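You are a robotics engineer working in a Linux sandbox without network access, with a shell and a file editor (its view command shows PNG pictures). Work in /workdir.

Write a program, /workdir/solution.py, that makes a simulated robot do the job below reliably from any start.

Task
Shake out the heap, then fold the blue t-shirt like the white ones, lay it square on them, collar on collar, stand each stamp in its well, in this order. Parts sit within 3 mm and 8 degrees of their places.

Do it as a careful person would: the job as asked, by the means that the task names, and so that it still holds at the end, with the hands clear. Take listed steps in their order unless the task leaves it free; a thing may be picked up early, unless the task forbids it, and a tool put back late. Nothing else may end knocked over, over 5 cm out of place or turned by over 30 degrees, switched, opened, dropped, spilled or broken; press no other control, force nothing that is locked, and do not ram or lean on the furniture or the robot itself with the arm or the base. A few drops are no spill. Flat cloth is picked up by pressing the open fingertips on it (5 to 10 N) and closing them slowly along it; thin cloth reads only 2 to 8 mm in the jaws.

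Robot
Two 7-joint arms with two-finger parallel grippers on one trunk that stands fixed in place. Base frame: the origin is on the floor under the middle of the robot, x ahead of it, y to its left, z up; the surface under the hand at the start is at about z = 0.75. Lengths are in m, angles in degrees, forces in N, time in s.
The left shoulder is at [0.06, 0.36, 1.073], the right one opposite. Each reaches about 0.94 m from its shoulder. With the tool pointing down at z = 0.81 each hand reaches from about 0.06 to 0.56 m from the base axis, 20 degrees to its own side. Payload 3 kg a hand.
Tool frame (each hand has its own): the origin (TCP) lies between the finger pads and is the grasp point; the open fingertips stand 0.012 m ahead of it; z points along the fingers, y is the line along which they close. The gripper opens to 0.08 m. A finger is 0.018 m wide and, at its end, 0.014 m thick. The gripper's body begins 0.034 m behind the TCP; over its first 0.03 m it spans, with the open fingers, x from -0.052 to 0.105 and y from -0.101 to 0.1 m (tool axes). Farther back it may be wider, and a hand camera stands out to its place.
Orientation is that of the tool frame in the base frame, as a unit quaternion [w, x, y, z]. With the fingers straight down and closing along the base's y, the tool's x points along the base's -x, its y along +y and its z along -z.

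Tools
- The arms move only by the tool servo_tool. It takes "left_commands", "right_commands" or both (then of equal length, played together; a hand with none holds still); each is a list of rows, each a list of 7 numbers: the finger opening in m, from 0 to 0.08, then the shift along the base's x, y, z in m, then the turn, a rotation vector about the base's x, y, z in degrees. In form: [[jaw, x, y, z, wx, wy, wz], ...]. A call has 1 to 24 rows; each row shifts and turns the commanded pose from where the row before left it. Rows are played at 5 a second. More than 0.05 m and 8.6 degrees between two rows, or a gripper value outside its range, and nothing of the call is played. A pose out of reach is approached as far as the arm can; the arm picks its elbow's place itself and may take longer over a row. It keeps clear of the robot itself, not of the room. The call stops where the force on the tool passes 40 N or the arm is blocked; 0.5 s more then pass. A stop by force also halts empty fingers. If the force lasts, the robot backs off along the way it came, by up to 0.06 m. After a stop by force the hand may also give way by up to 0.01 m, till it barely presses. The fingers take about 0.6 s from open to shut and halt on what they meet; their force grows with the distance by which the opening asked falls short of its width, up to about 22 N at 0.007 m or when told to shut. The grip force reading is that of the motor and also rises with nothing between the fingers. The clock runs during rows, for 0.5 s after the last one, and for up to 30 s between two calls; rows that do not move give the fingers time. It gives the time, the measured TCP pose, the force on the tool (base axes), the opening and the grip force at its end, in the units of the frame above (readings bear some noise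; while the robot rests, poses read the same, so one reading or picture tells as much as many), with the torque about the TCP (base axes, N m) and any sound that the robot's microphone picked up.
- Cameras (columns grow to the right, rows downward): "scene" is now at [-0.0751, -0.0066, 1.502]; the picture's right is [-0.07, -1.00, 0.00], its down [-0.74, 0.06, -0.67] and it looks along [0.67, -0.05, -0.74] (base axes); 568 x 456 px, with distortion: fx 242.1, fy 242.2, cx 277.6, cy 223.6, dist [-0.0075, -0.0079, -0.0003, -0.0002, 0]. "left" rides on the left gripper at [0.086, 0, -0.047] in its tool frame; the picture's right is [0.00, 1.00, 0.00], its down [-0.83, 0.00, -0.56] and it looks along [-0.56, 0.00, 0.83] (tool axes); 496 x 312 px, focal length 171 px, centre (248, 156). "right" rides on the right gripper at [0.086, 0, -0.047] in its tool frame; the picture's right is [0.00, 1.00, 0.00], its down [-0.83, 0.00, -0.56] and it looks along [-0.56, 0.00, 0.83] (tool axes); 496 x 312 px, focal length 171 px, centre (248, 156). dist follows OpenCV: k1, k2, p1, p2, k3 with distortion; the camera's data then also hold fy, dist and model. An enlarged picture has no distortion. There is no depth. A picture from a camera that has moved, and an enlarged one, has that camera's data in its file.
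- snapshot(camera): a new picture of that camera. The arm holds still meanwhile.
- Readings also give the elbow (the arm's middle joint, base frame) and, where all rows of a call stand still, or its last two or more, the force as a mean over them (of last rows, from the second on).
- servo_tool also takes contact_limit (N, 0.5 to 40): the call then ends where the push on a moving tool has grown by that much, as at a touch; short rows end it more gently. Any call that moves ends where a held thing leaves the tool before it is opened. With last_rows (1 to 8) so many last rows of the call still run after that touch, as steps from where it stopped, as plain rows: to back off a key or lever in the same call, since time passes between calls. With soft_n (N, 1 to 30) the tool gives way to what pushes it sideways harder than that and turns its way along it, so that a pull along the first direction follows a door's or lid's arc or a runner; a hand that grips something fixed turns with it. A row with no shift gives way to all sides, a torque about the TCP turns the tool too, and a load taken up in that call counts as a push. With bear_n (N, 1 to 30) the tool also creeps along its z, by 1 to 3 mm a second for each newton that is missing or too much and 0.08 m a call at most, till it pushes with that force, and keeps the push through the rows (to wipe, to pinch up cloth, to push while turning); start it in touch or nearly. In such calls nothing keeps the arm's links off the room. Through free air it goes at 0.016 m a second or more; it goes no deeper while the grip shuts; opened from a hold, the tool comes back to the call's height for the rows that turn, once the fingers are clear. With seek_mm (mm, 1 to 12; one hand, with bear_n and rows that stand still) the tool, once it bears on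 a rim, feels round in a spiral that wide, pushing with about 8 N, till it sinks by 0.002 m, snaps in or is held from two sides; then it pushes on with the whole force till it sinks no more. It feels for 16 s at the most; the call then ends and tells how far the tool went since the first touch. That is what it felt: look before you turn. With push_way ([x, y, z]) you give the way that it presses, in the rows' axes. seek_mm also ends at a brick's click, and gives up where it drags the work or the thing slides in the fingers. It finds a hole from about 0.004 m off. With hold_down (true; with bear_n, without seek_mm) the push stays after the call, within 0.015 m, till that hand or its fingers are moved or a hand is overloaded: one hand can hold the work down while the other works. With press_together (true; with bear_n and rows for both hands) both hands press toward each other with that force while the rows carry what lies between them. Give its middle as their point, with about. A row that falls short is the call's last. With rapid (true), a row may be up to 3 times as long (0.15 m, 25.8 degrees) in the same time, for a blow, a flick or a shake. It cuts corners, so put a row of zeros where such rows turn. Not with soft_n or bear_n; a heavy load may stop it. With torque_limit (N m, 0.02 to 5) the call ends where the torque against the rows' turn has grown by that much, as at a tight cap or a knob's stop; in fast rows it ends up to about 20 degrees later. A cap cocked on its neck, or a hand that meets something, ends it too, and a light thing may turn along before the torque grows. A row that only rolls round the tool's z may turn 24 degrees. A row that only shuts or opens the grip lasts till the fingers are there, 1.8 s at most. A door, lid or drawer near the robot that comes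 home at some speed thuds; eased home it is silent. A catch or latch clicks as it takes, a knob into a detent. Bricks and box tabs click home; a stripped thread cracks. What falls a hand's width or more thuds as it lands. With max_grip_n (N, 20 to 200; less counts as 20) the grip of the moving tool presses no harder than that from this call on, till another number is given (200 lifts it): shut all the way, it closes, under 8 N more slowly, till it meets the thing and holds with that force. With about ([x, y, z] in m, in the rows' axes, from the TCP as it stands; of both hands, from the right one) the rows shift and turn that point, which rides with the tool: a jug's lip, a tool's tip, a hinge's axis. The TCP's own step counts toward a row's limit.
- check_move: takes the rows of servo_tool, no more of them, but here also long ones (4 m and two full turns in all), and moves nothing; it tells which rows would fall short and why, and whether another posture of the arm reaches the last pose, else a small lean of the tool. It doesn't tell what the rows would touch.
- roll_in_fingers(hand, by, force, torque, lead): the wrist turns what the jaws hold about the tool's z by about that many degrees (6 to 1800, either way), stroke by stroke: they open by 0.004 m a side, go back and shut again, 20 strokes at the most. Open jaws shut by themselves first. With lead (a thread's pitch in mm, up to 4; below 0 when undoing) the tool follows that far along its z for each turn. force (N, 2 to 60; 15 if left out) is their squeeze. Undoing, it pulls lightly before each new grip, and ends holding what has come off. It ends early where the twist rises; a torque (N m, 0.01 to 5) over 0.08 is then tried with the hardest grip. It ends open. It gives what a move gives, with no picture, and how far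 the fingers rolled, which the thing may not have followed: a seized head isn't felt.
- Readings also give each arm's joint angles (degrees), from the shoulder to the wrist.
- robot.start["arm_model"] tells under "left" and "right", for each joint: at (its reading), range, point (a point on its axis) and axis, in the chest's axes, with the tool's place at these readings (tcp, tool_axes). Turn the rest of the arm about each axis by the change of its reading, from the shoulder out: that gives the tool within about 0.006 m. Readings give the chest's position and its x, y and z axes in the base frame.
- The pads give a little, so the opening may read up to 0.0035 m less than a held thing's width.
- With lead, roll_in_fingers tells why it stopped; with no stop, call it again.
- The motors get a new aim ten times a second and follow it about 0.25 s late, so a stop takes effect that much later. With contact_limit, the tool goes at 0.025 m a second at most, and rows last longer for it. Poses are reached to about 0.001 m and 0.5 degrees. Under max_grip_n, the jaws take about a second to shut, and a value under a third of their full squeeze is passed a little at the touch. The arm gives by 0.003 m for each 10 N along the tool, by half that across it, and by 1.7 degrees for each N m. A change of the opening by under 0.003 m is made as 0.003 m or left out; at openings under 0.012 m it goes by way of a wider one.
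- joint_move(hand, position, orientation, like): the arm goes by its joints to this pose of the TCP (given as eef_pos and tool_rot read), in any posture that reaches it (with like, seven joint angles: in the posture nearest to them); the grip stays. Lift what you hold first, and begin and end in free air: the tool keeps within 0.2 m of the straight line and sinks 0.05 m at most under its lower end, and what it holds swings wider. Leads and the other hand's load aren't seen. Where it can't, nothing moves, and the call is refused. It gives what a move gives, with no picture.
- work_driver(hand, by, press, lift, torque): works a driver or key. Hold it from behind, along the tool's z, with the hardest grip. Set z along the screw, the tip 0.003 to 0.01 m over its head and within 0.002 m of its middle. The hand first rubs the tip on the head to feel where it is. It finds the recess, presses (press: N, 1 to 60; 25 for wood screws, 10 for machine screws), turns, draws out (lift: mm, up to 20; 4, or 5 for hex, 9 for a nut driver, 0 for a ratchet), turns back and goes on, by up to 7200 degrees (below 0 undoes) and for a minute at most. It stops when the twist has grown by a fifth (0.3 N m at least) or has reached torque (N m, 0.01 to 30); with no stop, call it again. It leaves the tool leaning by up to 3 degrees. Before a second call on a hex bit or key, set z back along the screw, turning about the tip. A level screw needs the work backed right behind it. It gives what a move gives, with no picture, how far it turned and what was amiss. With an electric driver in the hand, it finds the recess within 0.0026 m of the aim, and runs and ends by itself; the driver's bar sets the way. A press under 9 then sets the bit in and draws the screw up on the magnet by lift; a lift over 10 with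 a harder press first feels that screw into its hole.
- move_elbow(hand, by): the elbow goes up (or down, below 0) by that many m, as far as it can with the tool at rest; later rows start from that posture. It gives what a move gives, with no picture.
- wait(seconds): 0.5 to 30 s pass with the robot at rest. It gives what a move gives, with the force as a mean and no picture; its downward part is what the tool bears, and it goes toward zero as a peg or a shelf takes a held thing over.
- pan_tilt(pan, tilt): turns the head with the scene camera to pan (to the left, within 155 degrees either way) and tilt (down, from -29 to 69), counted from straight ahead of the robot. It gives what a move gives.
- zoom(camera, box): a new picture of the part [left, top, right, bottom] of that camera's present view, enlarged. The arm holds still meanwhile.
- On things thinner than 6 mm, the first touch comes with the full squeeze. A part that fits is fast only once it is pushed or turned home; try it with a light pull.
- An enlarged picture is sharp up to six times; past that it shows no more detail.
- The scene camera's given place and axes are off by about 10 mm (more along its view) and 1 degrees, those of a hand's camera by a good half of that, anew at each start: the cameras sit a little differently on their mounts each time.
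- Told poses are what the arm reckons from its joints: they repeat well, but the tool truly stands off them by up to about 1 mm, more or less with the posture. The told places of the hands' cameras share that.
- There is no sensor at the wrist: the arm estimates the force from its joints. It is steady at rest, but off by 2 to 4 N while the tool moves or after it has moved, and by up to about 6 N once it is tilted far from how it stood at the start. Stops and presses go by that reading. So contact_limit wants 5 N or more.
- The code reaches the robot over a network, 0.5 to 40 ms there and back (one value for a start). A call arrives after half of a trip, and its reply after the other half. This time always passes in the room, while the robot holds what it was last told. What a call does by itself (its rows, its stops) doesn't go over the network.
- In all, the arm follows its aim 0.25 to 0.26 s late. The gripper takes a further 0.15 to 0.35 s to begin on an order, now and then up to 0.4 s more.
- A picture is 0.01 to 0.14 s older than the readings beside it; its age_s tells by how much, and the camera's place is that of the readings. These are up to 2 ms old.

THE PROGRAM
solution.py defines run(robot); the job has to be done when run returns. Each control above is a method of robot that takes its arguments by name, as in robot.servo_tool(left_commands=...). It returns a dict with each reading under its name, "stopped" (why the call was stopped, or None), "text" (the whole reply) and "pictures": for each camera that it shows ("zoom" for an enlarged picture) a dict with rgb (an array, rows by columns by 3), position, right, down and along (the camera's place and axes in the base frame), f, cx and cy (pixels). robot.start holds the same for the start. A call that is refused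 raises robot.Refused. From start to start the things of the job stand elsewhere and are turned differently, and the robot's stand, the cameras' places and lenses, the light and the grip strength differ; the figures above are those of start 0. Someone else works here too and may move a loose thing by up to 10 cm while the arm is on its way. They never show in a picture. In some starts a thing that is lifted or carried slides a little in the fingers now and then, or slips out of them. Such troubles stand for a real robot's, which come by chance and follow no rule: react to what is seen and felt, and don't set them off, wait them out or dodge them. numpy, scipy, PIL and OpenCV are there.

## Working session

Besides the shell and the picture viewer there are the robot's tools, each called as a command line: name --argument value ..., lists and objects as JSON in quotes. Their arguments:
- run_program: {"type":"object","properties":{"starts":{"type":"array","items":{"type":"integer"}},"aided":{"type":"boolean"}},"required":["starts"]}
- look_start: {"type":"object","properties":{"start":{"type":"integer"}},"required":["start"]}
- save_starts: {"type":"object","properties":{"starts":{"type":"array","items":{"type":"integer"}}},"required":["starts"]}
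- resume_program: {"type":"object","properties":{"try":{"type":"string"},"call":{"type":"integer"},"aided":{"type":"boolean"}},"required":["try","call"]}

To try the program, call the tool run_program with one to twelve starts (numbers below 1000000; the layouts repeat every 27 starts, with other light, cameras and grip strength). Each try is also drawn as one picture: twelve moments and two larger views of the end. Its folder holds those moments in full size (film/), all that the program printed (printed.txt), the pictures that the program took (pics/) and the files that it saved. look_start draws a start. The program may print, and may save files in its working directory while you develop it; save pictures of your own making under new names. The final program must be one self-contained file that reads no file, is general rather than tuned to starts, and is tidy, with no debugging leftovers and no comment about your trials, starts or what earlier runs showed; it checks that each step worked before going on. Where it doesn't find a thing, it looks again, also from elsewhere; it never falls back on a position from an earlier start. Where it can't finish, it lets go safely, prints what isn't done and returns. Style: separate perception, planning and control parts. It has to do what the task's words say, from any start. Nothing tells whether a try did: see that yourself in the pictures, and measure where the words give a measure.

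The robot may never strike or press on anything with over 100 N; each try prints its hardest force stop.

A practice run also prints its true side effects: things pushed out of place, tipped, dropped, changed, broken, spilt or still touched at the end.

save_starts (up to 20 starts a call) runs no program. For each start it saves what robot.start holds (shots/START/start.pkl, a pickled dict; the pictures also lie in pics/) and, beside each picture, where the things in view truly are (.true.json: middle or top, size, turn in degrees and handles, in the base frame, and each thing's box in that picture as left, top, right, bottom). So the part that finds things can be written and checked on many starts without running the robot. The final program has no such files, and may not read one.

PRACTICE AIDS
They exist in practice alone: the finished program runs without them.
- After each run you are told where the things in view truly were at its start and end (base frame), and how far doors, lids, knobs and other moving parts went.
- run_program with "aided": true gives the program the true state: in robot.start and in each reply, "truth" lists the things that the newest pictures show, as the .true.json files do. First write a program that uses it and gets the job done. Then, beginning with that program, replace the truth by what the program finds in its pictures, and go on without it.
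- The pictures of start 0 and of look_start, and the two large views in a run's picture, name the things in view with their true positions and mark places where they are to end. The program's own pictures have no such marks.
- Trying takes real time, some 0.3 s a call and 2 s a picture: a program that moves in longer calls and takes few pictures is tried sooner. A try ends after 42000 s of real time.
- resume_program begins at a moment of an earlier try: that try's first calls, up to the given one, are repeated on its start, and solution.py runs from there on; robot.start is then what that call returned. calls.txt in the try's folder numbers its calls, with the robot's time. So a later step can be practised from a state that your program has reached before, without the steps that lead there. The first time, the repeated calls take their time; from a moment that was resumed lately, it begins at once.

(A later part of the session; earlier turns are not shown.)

run_program --starts '[0,2,5,9,14,15,16,20,21,24,25,10]' --aided true

```text
start 0: the program ran to its end; ended at 279 s after 304 calls; force stops 0; side effects: none; picture: runs/013_start0/film.png
truly, at the start (base frame, m): blue t-shirt middle [0.595, -0.238, 0.782], its own corners (two of the hem, then the upper outer ends) [[0.68, -0.224, 0.752], [0.604, -0.243, 0.751], [0.547, -0.14, 0.751], [0.652, -0.312, 0.751]], the middle of its top edge [0.505, -0.211, 0.752], 20% lying open; stamp holder middle [0.646, 0.126, 0.768], turned -90.0 degrees; round stamp middle [0.434, 0.042, 0.784], turned -55.0 degrees; square stamp middle [0.528, 0.112, 0.784], turned 146.0 degrees; triangular stamp middle [0.465, 0.124, 0.784], turned -115.0 degrees; hexagonal stamp middle [0.544, -0.021, 0.764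], turned -147.0 degrees; oval stamp middle [0.44, 0.236, 0.775], turned 153.0 degrees; stamp board middle [0.576, 0.126, 0.754], turned -90.0 degrees; folded white t-shirt middle [0.588, -0.493, 0.781], turned -83.0 degrees; folded white t-shirt middle [0.59, -0.497, 0.76], turned -85.0 degrees
truly, at the end (base frame, m): blue t-shirt middle [0.829, -0.158, 0.76], its own corners (two of the hem, then the upper outer ends) [[0.797, -0.397, 0.752], [0.613, -0.135, 0.757], [0.823, 0.062, 0.771], [0.895, -0.325, 0.761]], the middle of its top edge [0.868, -0.086, 0.76], 57% lying open; stamp holder middle [0.646, 0.126, 0.768], turned -90.0 degrees; round stamp middle [0.671, 0.182, 0.792], turned -76.0 degrees; square stamp middle [0.671, 0.126, 0.792], turned 179.0 degrees; triangular stamp middle [0.672, 0.07, 0.792], turned -91.0 degrees; hexagonal stamp middle [0.62, 0.155, 0.792], turned 90.0 degrees; oval stamp middle [0.62, 0.097, 0.792], turned 90.0 degrees; folded white t-shirt middle [0.588, -0.493, 0.781], turned -83.0 degrees; folded white t-shirt middle [0.59, -0.497, 0.76], turned -85.0 degrees

start 2: the program ran to its end; ended at 382 s after 370 calls; force stops 0; side effects: none; picture: runs/013_start2/film.png
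truly, at the start (base frame, m): blue t-shirt middle [0.647, -0.22, 0.782], its own corners (two of the hem, then the upper outer ends) [[0.562, -0.235, 0.752], [0.638, -0.215, 0.751], [0.695, -0.318, 0.751], [0.59, -0.146, 0.751]], the middle of its top edge [0.736, -0.247, 0.752], 20% lying open; stamp holder middle [0.696, 0.126, 0.768], turned -90.0 degrees; round stamp middle [0.496, 0.032, 0.784], turned -129.0 degrees; square stamp middle [0.566, 0.2, 0.784], turned -50.0 degrees; triangular stamp middle [0.515, 0.124, 0.784], turned -115.0 degrees; hexagonal stamp middle [0.571, 0.042, 0.784], turned -41.0 degrees; oval stamp middle [0.476, 0.2, 0.784], turned -94.0 degrees; stamp board middle [0.626, 0.126, 0.754], turned -90.0 degrees
truly, at the end (base frame, m): blue t-shirt middle [0.792, -0.112, 0.759], its own corners (two of the hem, then the upper outer ends) [[0.648, -0.002, 0.761], [0.588, -0.157, 0.762], [0.829, -0.331, 0.77], [0.783, 0.048, 0.775]], the middle of its top edge [0.858, -0.106, 0.767], 62% lying open; stamp holder middle [0.694, 0.128, 0.768], turned -89.0 degrees; round stamp middle [0.719, 0.184, 0.792], turned -134.0 degrees; square stamp middle [0.719, 0.128, 0.792], turned 0.0 degrees; triangular stamp middle [0.72, 0.072, 0.792], turned -89.0 degrees; hexagonal stamp middle [0.668, 0.156, 0.792], turned -30.0 degrees; oval stamp middle [0.668, 0.099, 0.792], turned -89.0 degrees; folded white t-shirt middle [0.598, -0.579, 0.781], turned -99.0 degrees; folded white t-shirt middle [0.595, -0.593, 0.76], turned -101.0 degrees

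start 5: the program ran to its end; ended at 339 s after 362 calls; force stops 0; side effects: none; picture: runs/013_start5/film.png
truly, at the start (base frame, m): blue t-shirt middle [0.647, -0.12, 0.782], its own corners (two of the hem, then the upper outer ends) [[0.562, -0.135, 0.752], [0.638, -0.115, 0.751], [0.695, -0.218, 0.751], [0.59, -0.046, 0.751]], the middle of its top edge [0.736, -0.147, 0.752], 20% lying open; stamp holder middle [0.696, 0.226, 0.768], turned -90.0 degrees; round stamp middle [0.597, 0.07, 0.765], turned -161.0 degrees; square stamp middle [0.584, 0.258, 0.784], turned -70.0 degrees; triangular stamp middle [0.512, 0.152, 0.784], turned 162.0 degrees; hexagonal stamp middle [0.475, 0.224, 0.784], turned 17.0 degrees; oval stamp middle [0.453, 0.308, 0.78], turned 16.0 degrees; stamp board middle [0.626, 0.226, 0.754], turned -90.0 degrees; folded white t-shirt middle [0.63, -0.411, 0.781], turned -114.0 degrees; folded white t-shirt middle [0.624, -0.413, 0.76], turned -117.0 degrees
truly, at the end (base frame, m): blue t-shirt middle [0.76, -0.11, 0.757], its own corners (two of the hem, then the upper outer ends) [[0.606, 0.009, 0.753], [0.531, -0.142, 0.755], [0.769, -0.341, 0.765], [0.848, 0.069, 0.771]], the middle of its top edge [0.847, -0.165, 0.765], 72% lying open; stamp holder middle [0.695, 0.225, 0.768], turned -90.0 degrees; round stamp middle [0.721, 0.282, 0.792], turned 148.0 degrees; square stamp middle [0.721, 0.225, 0.792], turned -90.0 degrees; triangular stamp middle [0.714, 0.165, 0.792], turned 149.0 degrees; hexagonal stamp middle [0.67, 0.254, 0.792], turned 30.0 degrees; oval stamp middle [0.669, 0.197, 0.792], turned 90.0 degrees; folded white t-shirt middle [0.625, -0.417, 0.781], turned -120.0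 degrees; folded white t-shirt middle [0.624, -0.413, 0.76], turned -117.0 degrees; stamp board middle [0.626, 0.226, 0.754], turned -90.0 degrees

start 9: the program ran to its end; ended at 367 s after 359 calls; force stops 0; side effects: none; picture: runs/013_start9/film.png
truly, at the start (base frame, m): blue t-shirt middle [0.645, -0.288, 0.782], its own corners (two of the hem, then the upper outer ends) [[0.73, -0.273, 0.752], [0.654, -0.293, 0.751], [0.597, -0.19, 0.751], [0.702, -0.362, 0.751]], the middle of its top edge [0.556, -0.261, 0.752], 20% lying open; stamp holder middle [0.696, 0.076, 0.768], turned -90.0 degrees; round stamp middle [0.551, -0.078, 0.765], turned 3.0 degrees; square stamp middle [0.47, -0.13, 0.775], turned 107.0 degrees; triangular stamp middle [0.55, 0.075, 0.784], turned -80.0 degrees; hexagonal stamp middle [0.5, 0.015, 0.784], turned 89.0 degrees; oval stamp middle [0.572, 0.144, 0.784], turned 83.0 degrees; stamp board middle [0.626, 0.076, 0.754], turned -90.0 degrees; folded white t-shirt middle [0.613, -0.533, 0.781], turned -68.0 degrees; folded white t-shirt middle [0.615, -0.54, 0.76], turned -71.0 degrees
truly, at the end (base frame, m): blue t-shirt middle [0.859, -0.238, 0.756], its own corners (two of the hem, then the upper outer ends) [[0.645, -0.4, 0.752], [0.648, -0.089, 0.763], [0.919, -0.057, 0.778], [0.922, -0.44, 0.756]], the middle of its top edge [0.934, -0.249, 0.758], 78% lying open; stamp holder middle [0.696, 0.076, 0.768], turned -90.0 degrees; round stamp middle [0.721, 0.132, 0.792], turned -15.0 degrees; square stamp middle [0.721, 0.076, 0.792], turned 91.0 degrees; triangular stamp middle [0.722, 0.02, 0.792], turned -90.0 degrees; hexagonal stamp middle [0.671, 0.105, 0.792], turned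 90.0 degrees; oval stamp middle [0.67, 0.047, 0.792], turned 90.0 degrees; folded white t-shirt middle [0.609, -0.54, 0.781], turned -73.0 degrees; folded white t-shirt middle [0.609, -0.542, 0.76], turned -72.0 degrees

start 14: the program ran to its end; ended at 472 s after 446 calls; force stops 0; side effects: none; picture: runs/013_start14/film.png
truly, at the start (base frame, m): blue t-shirt middle [0.695, -0.238, 0.782], its own corners (two of the hem, then the upper outer ends) [[0.78, -0.224, 0.752], [0.704, -0.243, 0.751], [0.647, -0.14, 0.751], [0.752, -0.312, 0.751]], the middle of its top edge [0.605, -0.211, 0.752], 20% lying open; stamp holder middle [0.746, 0.126, 0.768], turned -90.0 degrees; round stamp middle [0.542, 0.042, 0.784], turned -37.0 degrees; square stamp middle [0.657, 0.196, 0.784], turned -7.0 degrees; triangular stamp middle [0.655, -0.026, 0.767], turned 10.0 degrees; hexagonal stamp middle [0.565, 0.21, 0.784], turned 27.0 degrees; oval stamp middle [0.479, 0.12, 0.761], turned 121.0 degrees; stamp board middle [0.676, 0.126, 0.754], turned -90.0 degrees; folded white t-shirt middle [0.714, -0.523, 0.781], turned -61.0 degrees; folded white t-shirt middle [0.716, -0.534, 0.76], turned -63.0 degrees
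truly, at the end (base frame, m): blue t-shirt middle [0.66, -0.138, 0.771], its own corners (two of the hem, then the upper outer ends) [[0.796, -0.219, 0.754], [0.763, -0.18, 0.758], [0.628, -0.086, 0.757], [0.733, -0.138, 0.754]], the middle of its top edge [0.562, -0.056, 0.806], 29% lying open; stamp holder middle [0.746, 0.126, 0.768], turned -90.0 degrees; round stamp middle [0.771, 0.182, 0.792], turned -29.0 degrees; square stamp middle [0.772, 0.126, 0.792], turned 0.0 degrees; triangular stamp middle [0.765, 0.074, 0.792], turned 29.0 degrees; hexagonal stamp middle [0.721, 0.155, 0.792], turned -90.0 degrees; oval stamp middle [0.72, 0.097, 0.792], turned 90.0 degrees; folded white t-shirt middle [0.714, -0.523, 0.781], turned -60.0 degrees; folded white t-shirt middle [0.716, -0.534, 0.76], turned -63.0 degrees

start 15: the program ran to its end; ended at 281 s after 315 calls; force stops 0; side effects: none; picture: runs/013_start15/film.png
truly, at the start (base frame, m): blue t-shirt middle [0.547, -0.12, 0.782], its own corners (two of the hem, then the upper outer ends) [[0.462, -0.135, 0.752], [0.538, -0.115, 0.751], [0.595, -0.218, 0.751], [0.49, -0.046, 0.751]], the middle of its top edge [0.636, -0.147, 0.752], 20% lying open; stamp holder middle [0.596, 0.226, 0.768], turned -90.0 degrees; round stamp middle [0.408, 0.164, 0.784], turned -90.0 degrees; square stamp middle [0.492, 0.298, 0.784], turned 147.0 degrees; triangular stamp middle [0.415, 0.224, 0.784], turned -115.0 degrees; hexagonal stamp middle [0.46, 0.137, 0.784], turned -173.0 degrees; oval stamp middle [0.481, 0.203, 0.784], turned -92.0 degrees; stamp board middle [0.526, 0.226, 0.754], turned -90.0 degrees; folded white t-shirt middle [0.571, -0.413, 0.781], turned -112.0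 degrees; folded white t-shirt middle [0.565, -0.416, 0.76], turned -115.0 degrees
truly, at the end (base frame, m): blue t-shirt middle [0.749, -0.139, 0.758], its own corners (two of the hem, then the upper outer ends) [[0.656, -0.321, 0.759], [0.613, -0.036, 0.763], [0.738, 0.08, 0.77], [0.728, -0.347, 0.751]], the middle of its top edge [0.66, -0.106, 0.752], 51% lying open; stamp holder middle [0.596, 0.226, 0.768], turned -90.0 degrees; round stamp middle [0.621, 0.282, 0.792], turned -90.0 degrees; square stamp middle [0.621, 0.226, 0.792], turned -179.0 degrees; triangular stamp middle [0.621, 0.17, 0.792], turned -90.0 degrees; hexagonal stamp middle [0.57, 0.255, 0.792], turned -150.0 degrees; oval stamp middle [0.57, 0.196, 0.792], turned -91.0 degrees; folded white t-shirt middle [0.57, -0.414, 0.781], turned -113.0 degrees; folded white t-shirt middle [0.565, -0.416, 0.76], turned -115.0 degrees; stamp board middle [0.526, 0.226, 0.754], turned -90.0 degrees

start 16: the program ran to its end; ended at 302 s after 321 calls; force stops 0; side effects: none; picture: runs/013_start16/film.png
truly, at the start (base frame, m): blue t-shirt middle [0.695, -0.088, 0.782], its own corners (two of the hem, then the upper outer ends) [[0.78, -0.073, 0.752], [0.704, -0.093, 0.751], [0.647, 0.01, 0.751], [0.752, -0.162, 0.751]], the middle of its top edge [0.606, -0.061, 0.752], 20% lying open; stamp holder middle [0.659, 0.39, 0.766], turned 90.0 degrees; round stamp middle [0.538, 0.184, 0.784], turned 92.0 degrees; square stamp middle [0.609, 0.272, 0.784], turned 3.0 degrees; triangular stamp middle [0.502, 0.306, 0.775], turned 88.0 degrees; hexagonal stamp middle [0.56, 0.367, 0.784], turned 76.0 degrees; oval stamp middle [0.671, 0.149, 0.762], turned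 -121.0 degrees; stamp board middle [0.676, 0.276, 0.754], turned -90.0 degrees
truly, at the end (base frame, m): blue t-shirt middle [0.817, -0.029, 0.756], its own corners (two of the hem, then the upper outer ends) [[0.638, -0.21, 0.756], [0.592, 0.094, 0.752], [0.829, 0.15, 0.775], [0.885, -0.22, 0.765]], the middle of its top edge [0.915, -0.018, 0.757], 79% lying open; stamp holder middle [0.659, 0.39, 0.766], turned 90.0 degrees; round stamp middle [0.634, 0.337, 0.796], turned 75.0 degrees; square stamp middle [0.634, 0.392, 0.791], turned 0.0 degrees; triangular stamp middle [0.633, 0.448, 0.786], turned 90.0 degrees; hexagonal stamp middle [0.685, 0.363, 0.793], turned 90.0 degrees; oval stamp middle [0.685, 0.421, 0.788], turned -90.0 degrees; folded white t-shirt middle [0.68, -0.457, 0.781], turned -62.0 degrees; folded white t-shirt middle [0.682, -0.468, 0.76], turned -64.0 degrees; stamp board middle [0.676, 0.276, 0.754], turned -90.0 degrees

start 20: the program ran to its end; ended at 426 s after 401 calls; force stops 0; side effects: none; picture: runs/013_start20/film.png
truly, at the start (base frame, m): blue t-shirt middle [0.695, -0.138, 0.782], its own corners (two of the hem, then the upper outer ends) [[0.78, -0.124, 0.752], [0.704, -0.143, 0.751], [0.647, -0.04, 0.751], [0.752, -0.212, 0.751]], the middle of its top edge [0.606, -0.111, 0.752], 20% lying open; stamp holder middle [0.746, 0.226, 0.768], turned -90.0 degrees; round stamp middle [0.639, 0.231, 0.784], turned -114.0 degrees; square stamp middle [0.628, 0.314, 0.784], turned 23.0 degrees; triangular stamp middle [0.565, 0.224, 0.784], turned -115.0 degrees; hexagonal stamp middle [0.624, 0.15, 0.784], turned 23.0 degrees; oval stamp middle [0.564, 0.29, 0.784], turned -30.0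 degrees; stamp board middle [0.676, 0.226, 0.754], turned -90.0 degrees; folded white t-shirt middle [0.67, -0.424, 0.781], turned -66.0 degrees; folded white t-shirt middle [0.672, -0.433, 0.76], turned -69.0 degrees
truly, at the end (base frame, m): blue t-shirt middle [0.687, -0.088, 0.771], its own corners (two of the hem, then the upper outer ends) [[0.84, -0.129, 0.752], [0.763, -0.078, 0.78], [0.558, 0.009, 0.756], [0.807, -0.12, 0.751]], the middle of its top edge [0.716, -0.088, 0.816], 24% lying open; stamp holder middle [0.746, 0.226, 0.768], turned -90.0 degrees; round stamp middle [0.771, 0.282, 0.792], turned -106.0 degrees; square stamp middle [0.771, 0.226, 0.792], turned 0.0 degrees; triangular stamp middle [0.772, 0.169, 0.792], turned -90.0 degrees; hexagonal stamp middle [0.72, 0.255, 0.792], turned 90.0 degrees; oval stamp middle [0.72, 0.197, 0.792], turned -90.0 degrees; folded white t-shirt middle [0.67, -0.424, 0.781], turned -66.0 degrees; folded white t-shirt middle [0.672, -0.433, 0.76], turned -69.0 degrees

start 21: the program ran to its end; ended at 457 s after 455 calls; force stops 0; side effects: none; picture: runs/013_start21/film.png
truly, at the start (base frame, m): blue t-shirt middle [0.495, -0.238, 0.782], its own corners (two of the hem, then the upper outer ends) [[0.58, -0.223, 0.752], [0.504, -0.243, 0.751], [0.447, -0.14, 0.751], [0.552, -0.312, 0.751]], the middle of its top edge [0.406, -0.211, 0.752], 20% lying open; stamp holder middle [0.546, 0.126, 0.768], turned -90.0 degrees; round stamp middle [0.336, 0.01, 0.779], turned 37.0 degrees; square stamp middle [0.432, 0.192, 0.784], turned 88.0 degrees; triangular stamp middle [0.347, 0.086, 0.784], turned 8.0 degrees; hexagonal stamp middle [0.413, 0.014, 0.78],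 turned 141.0 degrees; oval stamp middle [0.411, 0.118, 0.784], turned 151.0 degrees; stamp board middle [0.476, 0.126, 0.754], turned -90.0 degrees; folded white t-shirt middle [0.472, -0.611, 0.781], turned -71.0 degrees; folded white t-shirt middle [0.475, -0.616, 0.76], turned -74.0 degrees
truly, at the end (base frame, m): blue t-shirt middle [0.572, -0.211, 0.768], its own corners (two of the hem, then the upper outer ends) [[0.605, -0.149, 0.752], [0.631, -0.286, 0.751], [0.723, -0.318, 0.751], [0.444, -0.103, 0.768]], the middle of its top edge [0.528, -0.201, 0.768], 30% lying open; stamp holder middle [0.546, 0.126, 0.768], turned -90.0 degrees; round stamp middle [0.572, 0.183, 0.792], turned 29.0 degrees; square stamp middle [0.572, 0.126, 0.792], turned 90.0 degrees; triangular stamp middle [0.565, 0.075, 0.792], turned 30.0 degrees; hexagonal stamp middle [0.521, 0.155, 0.792], turned 150.0 degrees; oval stamp middle [0.52, 0.098, 0.792], turned 90.0 degrees; folded white t-shirt middle [0.472, -0.611, 0.781], turned -71.0 degrees; folded white t-shirt middle [0.475, -0.616, 0.76], turned -74.0 degrees

start 24: the program ran to its end; ended at 412 s after 389 calls; force stops 0; side effects: none; picture: runs/013_start24/film.png
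truly, at the start (base frame, m): blue t-shirt middle [0.597, -0.27, 0.782], its own corners (two of the hem, then the upper outer ends) [[0.512, -0.285, 0.752], [0.588, -0.265, 0.751], [0.645, -0.368, 0.751], [0.54, -0.196, 0.751]], the middle of its top edge [0.686, -0.297, 0.752], 20% lying open; stamp holder middle [0.646, 0.076, 0.768], turned -90.0 degrees; round stamp middle [0.403, -0.02, 0.779], turned -20.0 degrees; square stamp middle [0.406, 0.224, 0.763], turned -159.0 degrees; triangular stamp middle [0.403, 0.06, 0.779], turned 103.0 degrees; hexagonal stamp middle [0.496, 0.075, 0.784], turned 40.0 degrees; oval stamp middle [0.46, -0.06, 0.762], turned 118.0 degrees; stamp board middle [0.576, 0.076, 0.754], turned -90.0 degrees; folded white t-shirt middle [0.596, -0.62, 0.781], turned -61.0 degrees; folded white t-shirt middle [0.598, -0.632, 0.76], turned -64.0 degrees
truly, at the end (base frame, m): blue t-shirt middle [0.762, -0.205, 0.762], its own corners (two of the hem, then the upper outer ends) [[0.717, -0.055, 0.752], [0.583, -0.221, 0.755], [0.652, -0.367, 0.758], [0.738, -0.019, 0.754]], the middle of its top edge [0.84, -0.22, 0.777], 41% lying open; stamp holder middle [0.646, 0.076, 0.768], turned -90.0 degrees; round stamp middle [0.671, 0.133, 0.792], turned -14.0 degrees; square stamp middle [0.671, 0.076, 0.792], turned 90.0 degrees; triangular stamp middle [0.665, 0.017, 0.792], turned 150.0 degrees; hexagonal stamp middle [0.62, 0.106, 0.792], turned 30.0 degrees; oval stamp middle [0.62, 0.048, 0.792], turned 90.0 degrees; folded white t-shirt middle [0.596, -0.62, 0.781], turned -61.0 degrees; folded white t-shirt middle [0.598, -0.632, 0.76], turned -64.0 degrees

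start 25: the program ran to its end; ended at 381 s after 384 calls; force stops 1, the hardest at 40 N; side effects: none; picture: runs/013_start25/film.png
truly, at the start (base frame, m): blue t-shirt middle [0.495, -0.288, 0.782], its own corners (two of the hem, then the upper outer ends) [[0.58, -0.273, 0.752], [0.504, -0.293, 0.751], [0.447, -0.19, 0.751], [0.552, -0.362, 0.751]], the middle of its top edge [0.406, -0.261, 0.752], 20% lying open; stamp holder middle [0.546, 0.076, 0.768], turned -90.0 degrees; round stamp middle [0.403, -0.039, 0.775], turned 163.0 degrees; square stamp middle [0.439, 0.17, 0.784], turned -108.0 degrees; triangular stamp middle [0.337, 0.053, 0.784], turned -121.0 degrees; hexagonal stamp middle [0.428, 0.067, 0.784], turned -34.0 degrees; oval stamp middle [0.353, 0.227, 0.762], turned 153.0 degrees; stamp board middle [0.476, 0.076, 0.754], turned -90.0 degrees; folded white t-shirt middle [0.499, -0.591, 0.781], turned -98.0 degrees; folded white t-shirt middle [0.496, -0.604, 0.76], turned -101.0 degrees
truly, at the end (base frame, m): blue t-shirt middle [0.787, -0.235, 0.755], its own corners (two of the hem, then the upper outer ends) [[0.579, -0.417, 0.752], [0.565, -0.103, 0.754], [0.811, -0.032, 0.767], [0.903, -0.444, 0.76]], the middle of its top edge [0.959, -0.228, 0.764], 85% lying open; stamp holder middle [0.546, 0.076, 0.768], turned -90.0 degrees; round stamp middle [0.571, 0.132, 0.792], turned 164.0 degrees; square stamp middle [0.571, 0.075, 0.792], turned -90.0 degrees; triangular stamp middle [0.572, 0.02, 0.792], turned -90.0 degrees; hexagonal stamp middle [0.52, 0.105, 0.792], turned -30.0 degrees; oval stamp middle [0.52, 0.047, 0.792], turned 90.0 degrees; folded white t-shirt middle [0.499,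 -0.591, 0.781], turned -98.0 degrees; folded white t-shirt middle [0.496, -0.604, 0.76], turned -101.0 degrees
truly, parts that move: table turntable top turns from 0 (shut) to 360 (open) degrees: 0 at the start, 0 to 0 on the way, 0 at the end

start 10: the program ran to its end; ended at 280 s after 302 calls; force stops 0; side effects: none; picture: runs/013_start10/film.png
truly, at the start (base frame, m): blue t-shirt middle [0.645, -0.138, 0.782], its own corners (two of the hem, then the upper outer ends) [[0.73, -0.124, 0.752], [0.654, -0.143, 0.751], [0.597, -0.04, 0.751], [0.702, -0.212, 0.751]], the middle of its top edge [0.556, -0.111, 0.752], 20% lying open; stamp holder middle [0.696, 0.226, 0.768], turned -90.0 degrees; round stamp middle [0.481, 0.073, 0.765], turned 177.0 degrees; square stamp middle [0.45, 0.24, 0.779], turned 170.0 degrees; triangular stamp middle [0.515, 0.224, 0.784], turned -115.0 degrees; hexagonal stamp middle [0.607, 0.157, 0.784], turned 75.0 degrees; oval stamp middle [0.595, 0.287, 0.784], turned -170.0 degrees; stamp board middle [0.626, 0.226, 0.754], turned -90.0 degrees; folded white t-shirt middle [0.627, -0.434, 0.781], turned -80.0 degrees; folded white t-shirt middle [0.629, -0.436, 0.76], turned -83.0 degrees
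truly, at the end (base frame, m): blue t-shirt middle [0.85, -0.071, 0.761], its own corners (two of the hem, then the upper outer ends) [[0.807, -0.256, 0.752], [0.656, -0.116, 0.752], [0.833, 0.154, 0.761], [0.859, -0.251, 0.762]], the middle of its top edge [0.915, -0.013, 0.784], 51% lying open; stamp holder middle [0.696, 0.226, 0.768], turned -90.0 degrees; round stamp middle [0.721, 0.283, 0.792], turned 165.0 degrees; square stamp middle [0.721, 0.227, 0.792], turned -180.0 degrees; triangular stamp middle [0.722, 0.171, 0.792], turned -90.0 degrees; hexagonal stamp middle [0.67, 0.256, 0.792], turned 90.0 degrees; oval stamp middle [0.67, 0.198, 0.792], turned -91.0 degrees; folded white t-shirt middle [0.627, -0.434, 0.781], turned -80.0 degrees; folded white t-shirt middle [0.629, -0.436, 0.76], turned -83.0 degrees; stamp board middle [0.626, 0.226, 0.754], turned -90.0 degrees
```

```bash
cd /workdir; cat src/e4_shirt.py
```

```text
class ClothHands:
    """Pinches, carries and releases cloth."""

    def __init__(self, table):
        self.table, self.arms, self.eyes = table, table.arms, table.eyes

    def holding(self):
        return [hand for hand in HANDS if self.arms.pose[hand].jaw == 0 and self.arms.width(hand) > 0.0012]

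    def obstacles(self):
        board = [[self.table.edge + x, self.table.board_side + 0.008, TABLE, 0.008] for x in np.arange(0.05, 0.36, 0.03)]
        return np.vstack([self.table.obstacles(), board])

    def press(self, poses):
        """Sets the open fingertips on the cloth till they press on it."""
        arms = self.arms
        arms.travel(still=1, **{hand: pose.but(by=0.018 * UP) for hand, pose in poses.items()})
        free = {hand: arms.force(hand)[2] for hand in poses}
        for _ in range(4):
            arms.attempt({**poses, "step": 0.006})
            push = {hand: arms.force(hand)[2] - free[hand] for hand in poses}
            LOG("    press", {h[0]: (arms.tool(h).p.round(4).tolist(), round(float(f), 1)) for h, f in push.items()})  #D
            poses = {hand: arms.pose[hand].but(by=0.0003 * (force - 8) * UP) for hand, force in push.items() if not 4 < force < 16}
            if not poses:
                return

    def carry(self, plan):
        """Pinches the cloth at the first of each hand's poses and follows the others."""
        self.press({hand: poses[0] for hand, poses in plan.items()})
        legs = [{**{hand: pose.but(jaw=0) for hand, pose in zip(plan, poses)}, "step": 0.04}
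                for poses in list(zip(*plan.values()))[1:]]
        self.arms.attempt({hand: self.arms.pose[hand].but(jaw=0) for hand in plan}, *legs, max_grip_n=200)
        LOG("    carried", {h[0]: self.arms.width(h) for h in plan})  #D

    def release(self, *hands, jaw=0.035):
        opened = {hand: self.arms.pose[hand].but(jaw=jaw) for hand in hands}
        self.arms.attempt(opened, {hand: pose.but(z=max(pose.p[2], TRAVEL_HEIGHT)) for hand, pose in opened.items()})

    def fold(self, grips):
        for plan in share_out(grips, self.arms.pose, self.obstacles()):
            self.arms.park(*[hand for hand in HANDS if hand not in plan])
            self.carry(plan)
            self.release(*plan)

    def top_view(self, middle, size, z=CLOTH):
        """A view of the whole shirt from the right hand's camera, and the shirt's outline."""
        self.arms.park("left")
        for _ in range(4):
            view = self.eyes.look("right", at_height(middle, z), size, 0.92 * size, az=0, lean=24)
            outline = shirt_outline([view], middle, z)
            if outline is None:
                outline = self.table.search("blue shirt", lambda seen: shirt_outline([seen], [0.6, -0.2], z, 0.6), "right")
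            elif view.clear(view.pixels(outline + 0.03 * (outline - outline.mean(axis=0)))).all():
                return view, outline
            middle, size = (outline.min(axis=0) + outline.max(axis=0)) / 2, min(0.6, size + 0.04)
        raise Trouble("the blue shirt could not be seen whole")


class Unfolding(ClothHands):
    """Shakes the heap out and lays the shirt open, face down, with its collar away from the robot."""

    def __init__(self, table):
        super().__init__(table)
        self.place = folding_place(table.edge, table.board_side, self.obstacles())
        self.middle = np.array([max(table.edge + 0.2, 0.56), self.place.p[1], CLOTH])
        LOG("place", self.place.p.round(3), "edge", table.edge)  #D

    def take_tip(self, hand, tips):
        """Pinches the first of the tips that the hand reaches; whether it then holds cloth."""
        other_arm = arm_balls(other_hand(hand), self.arms.pose[other_hand(hand)])[0] + [0, 0, 0, 0.04]
        for point, inward in tips:
            cost, plan = plan_grips({hand: tip_grip(hand, point, inward)}, self.arms.pose, np.vstack([self.obstacles(), other_arm]))
            LOG("  tip", hand, point.round(3), round(inward), "cost", round(cost, 1), round(plan[hand][0].az), plan[hand][0].lean, NEAR(point))  #D
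            if cost < COST_LIMIT and point[0] > self.table.edge + 0.02:
                self.carry(plan)
                return hand in self.holding()
        return False

    def pick_up(self, toward):
        """Takes the shirt by a cuff or another corner, if possible on the side that toward points to."""
        view, outline = self.top_view(self.middle, 0.44)
        middle, size = outline.mean(axis=0), np.ptp(outline, axis=0).max() + 0.08
        if size < 0.38:
            views = [self.eyes.look("right", middle, size, 0.36, side, az=0) for side in (-20, 20)]
            outline = shirt_outline([view, *views], middle)
        if outline is None:
            raise Trouble("the blue shirt was moved")
        tips = find_tips(outline, middle - 0.08 * toward)
        hand = "left" if np.linalg.norm((tips[0][0] - SHOULDER["left"])[:2]) < 0.83 else "right"
        self.arms.park(other_hand(hand))
        self.take_tip(hand, tips)
        return hand

    def hang(self, hand, spot):
        """Lets the shirt hang from one hand over a spot and shakes it."""
        heights = (0.55, 0.62, 0.55, 0.62, 0.55)
        legs = [{hand: holding_pose(hand, at_height(spot, TABLE + height)), "step": 0.1} for height in heights]
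        self.arms.run({hand: holding_pose(hand, at_height(self.middle, TABLE + 0.35)), "step": 0.08}, *legs)

    def trail(self, hand, start, way, end_height):
        """Hangs the shirt up and lets it trail on the table along a way."""
        self.hang(hand, start)
        spots = ((start, 0.51), (start + 0.3 * way, 0.43), (start + way, end_height))
        self.arms.run(*[{hand: holding_pose(hand, at_height(spot, TABLE + height)), "step": 0.06} for spot, height in spots])

    def put_down(self, hand):
        """Lays the shirt down with the held corner toward the left hand."""
        self.trail(hand, self.middle + [0.14, -0.06, 0], np.array([-0.25, 0.15, 0]), 0.035)
        self.release(hand)

    def take_lowest(self, hand):
        """The free hand takes the corner that hangs lowest from the other one."""
        holder = other_hand(hand)
        start, way = self.middle + [0.05, -0.06 * SIDE[holder], 0], np.array([-0.17, 0.31 * SIDE[holder], 0])
        self.arms.park(hand)
        self.trail(holder, start, way, 0.26)
        outline = shirt_outline([self.eyes.look(hand, start + 0.15 * way, 0.34, 0.32, az=0, lean=24)], start, reach=0.25)
        if outline is None:
            raise Trouble("the shirt does not trail on the table")
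        return self.take_tip(hand, [corner_at(outline, np.argmin(outline @ way))])

    def stretch(self):
        """Holds the shirt taut between the hands and shakes it; returns their distance and the parts they hold."""
        arms, middle = self.arms, np.array([self.middle[0] - 0.09, self.middle[1], TABLE + 0.5])
        width = np.clip(np.linalg.norm(arms.pose["left"].p - arms.pose["right"].p) + 0.03, 0.3, 0.4)
        arms.run(holding_leg(middle, width, 0.08))
        apart = {hand: arms.pose[hand].but(by=[0, SIDE[hand] * (0.56 - width) / 2, 0]) for hand in HANDS}
        arms.attempt({**apart, "step": 0.01}, contact_limit=5.5)
        width = arms.tool("left").p[1] - arms.tool("right").p[1] - 0.015
        arms.run(*[holding_leg(middle + [shift, 0, shift], width, 0.14) for shift in (0, 0.05, -0.03, 0.05, -0.03, 0)])
        for _ in range(3):
            arms.call("wait", seconds=0.5)
            view = self.eyes.see("scene", middle - 0.17 * UP, 0.62)
            if hold := find_hold(view, arms.tool("left").p, arms.tool("right").p):
                return width, hold
        return width, None

    def lay(self, width, end, height):
        """Draws the stretched shirt over the table, away from the robot."""
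        spots = ((-0.39, 0.41, 0.08), (-0.34, 0.28, 0.06), (-0.1, 0.09, 0.06), (0, height, 0.04))
        self.arms.run(*[holding_leg([end + x, self.middle[1], TABLE + z], width, step) for x, z, step in spots])

    def take_free_sleeve(self, hand, width):
        """Lays out the shirt held by a cuff and the hem, and moves the hand from the hem to the other cuff."""
        self.lay(width, self.middle[0] + 0.14, 0.075)
        self.release(hand)
        near = self.middle + [-0.05, 0.07 * SIDE[hand], 0]
        outline = shirt_outline([self.eyes.look(hand, near, 0.36, 0.33, az=0, lean=24)], near, reach=0.25)
        if outline is not None:
            way = np.where(outline[:, 0] < self.middle[0], outline @ [-1, SIDE[hand], 0], -np.inf)
            self.take_tip(hand, [corner_at(outline, np.argmax(way))])

    def hold_by_cuffs(self, toward):
        """Changes grip till the shirt hangs from both cuffs; returns the distance of the hands."""
        newest = "left"
        for _ in range(14):
            holding = self.holding()
            LOG(" holding", holding, STATE(self.arms))  #D
            with suppress(Trouble):
                if not holding:
                    newest = self.pick_up(toward)
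                    if self.holding() == ["right"]:
                        self.put_down("right")
                        toward = unit([-1, 0.6, 0])
                elif len(holding) == 1:
                    newest = other_hand(holding[0])
                    if not self.take_lowest(newest):
                        self.arms.park(newest)
                else:
                    width, hold = self.stretch()
                    if hold == ("cuff", "cuff"):
                        return width
                    if hold:
                        newest = HANDS[hold.index("hem")]
                        self.take_free_sleeve(newest, width)
                    elif newest in self.holding():
                        self.release(other_hand(newest))
        raise Trouble("the shirt could not be taken by its cuffs")

    def open_out(self):
        """Turns the shoulders over till the shirt lies open; returns its frame and whether it lies face up."""
        frame = self.place
        for _ in range(4):
            view, outline = self.top_view(frame.world([0.21, 0, 0]), 0.54)
            frame = fit_panel(outline, frame, 0.19, {1: OPEN_EDGE, -1: OPEN_EDGE})
            width = np.median(np.ptp(crossings(frame.local(outline), 0, np.linspace(0.04, 0.2, 9)), axis=0))
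            lack = {side: shoulder_lack(outline, frame, side) for side in (1, -1)}
            LOG("  open", frame.p.round(3), round(heading(frame.R[:, 0])), "width", width.round(3), np.round(list(lack.values()), 3))  #D
            if not 0.28 < width < 0.34:
                break
            if max(lack.values()) < 0.025:
                return frame, shows_print(view, frame)
            close = self.eyes.see("right", frame.world([0.28, 0, 0]), 0.28)
            self.fold([shoulder_grip(frame, side, *find_shoulder(close, outline, frame, side)) for side in lack if lack[side] > 0.02])
        raise Trouble("the shirt did not come to lie open")

    def lay_open(self, toward):
        width = self.hold_by_cuffs(toward)
        self.lay(width, self.place.p[0] + 0.31, 0.05)
        self.release(*HANDS)
        return self.open_out()

    def free_hands(self):
        """Lays down what the hands still hold in the middle of the free table."""
        if len(self.holding()) == 2:
            self.arms.attempt(holding_leg(at_height(self.middle, TABLE + 0.45), 0.32, 0.06))
            self.release("right")
        for hand in self.holding():
            with suppress(Trouble):
                self.arms.park(other_hand(hand))
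                self.put_down(hand)
        self.arms.let_go()


class Folding(ClothHands):
    """Folds the open shirt and lays it on the pile."""

    def fold_sides(self, frame):
        """Returns the long strip's frame and outline."""
        edges = {1: OPEN_EDGE, -1: OPEN_EDGE}
        outline = self.top_view(frame.world([0.21, 0, 0]), 0.54)[1]
        for side in (1, -1):
            frame = fit_panel(outline, frame, 0.21, edges)
            for _ in range(3):
                grips = side_grips(outline, frame, side, self.table.edge, self.obstacles())
                LOG("  side", side, frame.p.round(3), round(heading(frame.R[:, 0])), (side_edge(outline, frame, side, np.arange(0.02, 0.41, 0.06)) * 1000).round(), len(grips))  #D
                if not grips:
                    break
                self.fold(grips)
                outline = self.top_view(frame.world([0.21, 0, 0]), 0.54)[1]
                frame = fit_panel(outline, frame, 0.21, {-side: edges[-side]})
            edges[side] = FOLDED_EDGE
        return fit_panel(outline, frame, 0.34, edges), outline

    def fold_hem(self, frame, outline):
        """Returns the frame at the middle of the packet's fold."""
        for _ in range(3):
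            self.fold([hem_grip(outline, frame, self.table.edge)])
            outline = self.top_view(frame.world([0.3, 0, 0]), 0.4)[1]
            frame = fit_panel(outline, frame, 0.14, {1: FOLDED_EDGE, -1: FOLDED_EDGE})
            LOG("  packet", frame.p.round(3), round(heading(frame.R[:, 0])), frame.local(outline).min(0).round(3), frame.local(outline).max(0).round(3))  #D
            if frame.local(outline)[:, 0].max() < 0.38:
                return frame
        raise Trouble("the hem could not be folded up")

    def stack(self, packet):
        arms, table = self.arms, self.table
        table.find_pile()
        lift, drape = stacking_poses(packet, table.pile)
        self.carry({"right": [lift[0].but(jaw=0.05, roll=0), *lift[1:]]})
        if not self.holding():
            raise Trouble("the folded shirt was not picked up")
        self.eyes.see("scene", lift[-1].p - 0.1 * UP, 0.35)  #D
        arms.run({"right": drape[0], "spin": 8.4})
        seen = spot_pile(self.eyes.see("right", table.pile.p, 0.34))
        LOG("  pile while hanging", seen and table.pile.local(seen[0].p).round(4))  #D
        arms.run(*[{"right": pose, "step": 0.03} for pose in drape[1:]])
        LOG("  set", STATE(arms))  #D
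        self.release("right", jaw=0.05)
        outline = self.top_view(table.pile.p, 0.36, PILE_TOP + 0.01)[1]
        LOG("  stacked", table.pile.local(outline).min(0).round(3), table.pile.local(outline).max(0).round(3), TRUTH.get("blue t-shirt", {}).get("top_z"))  #D
```

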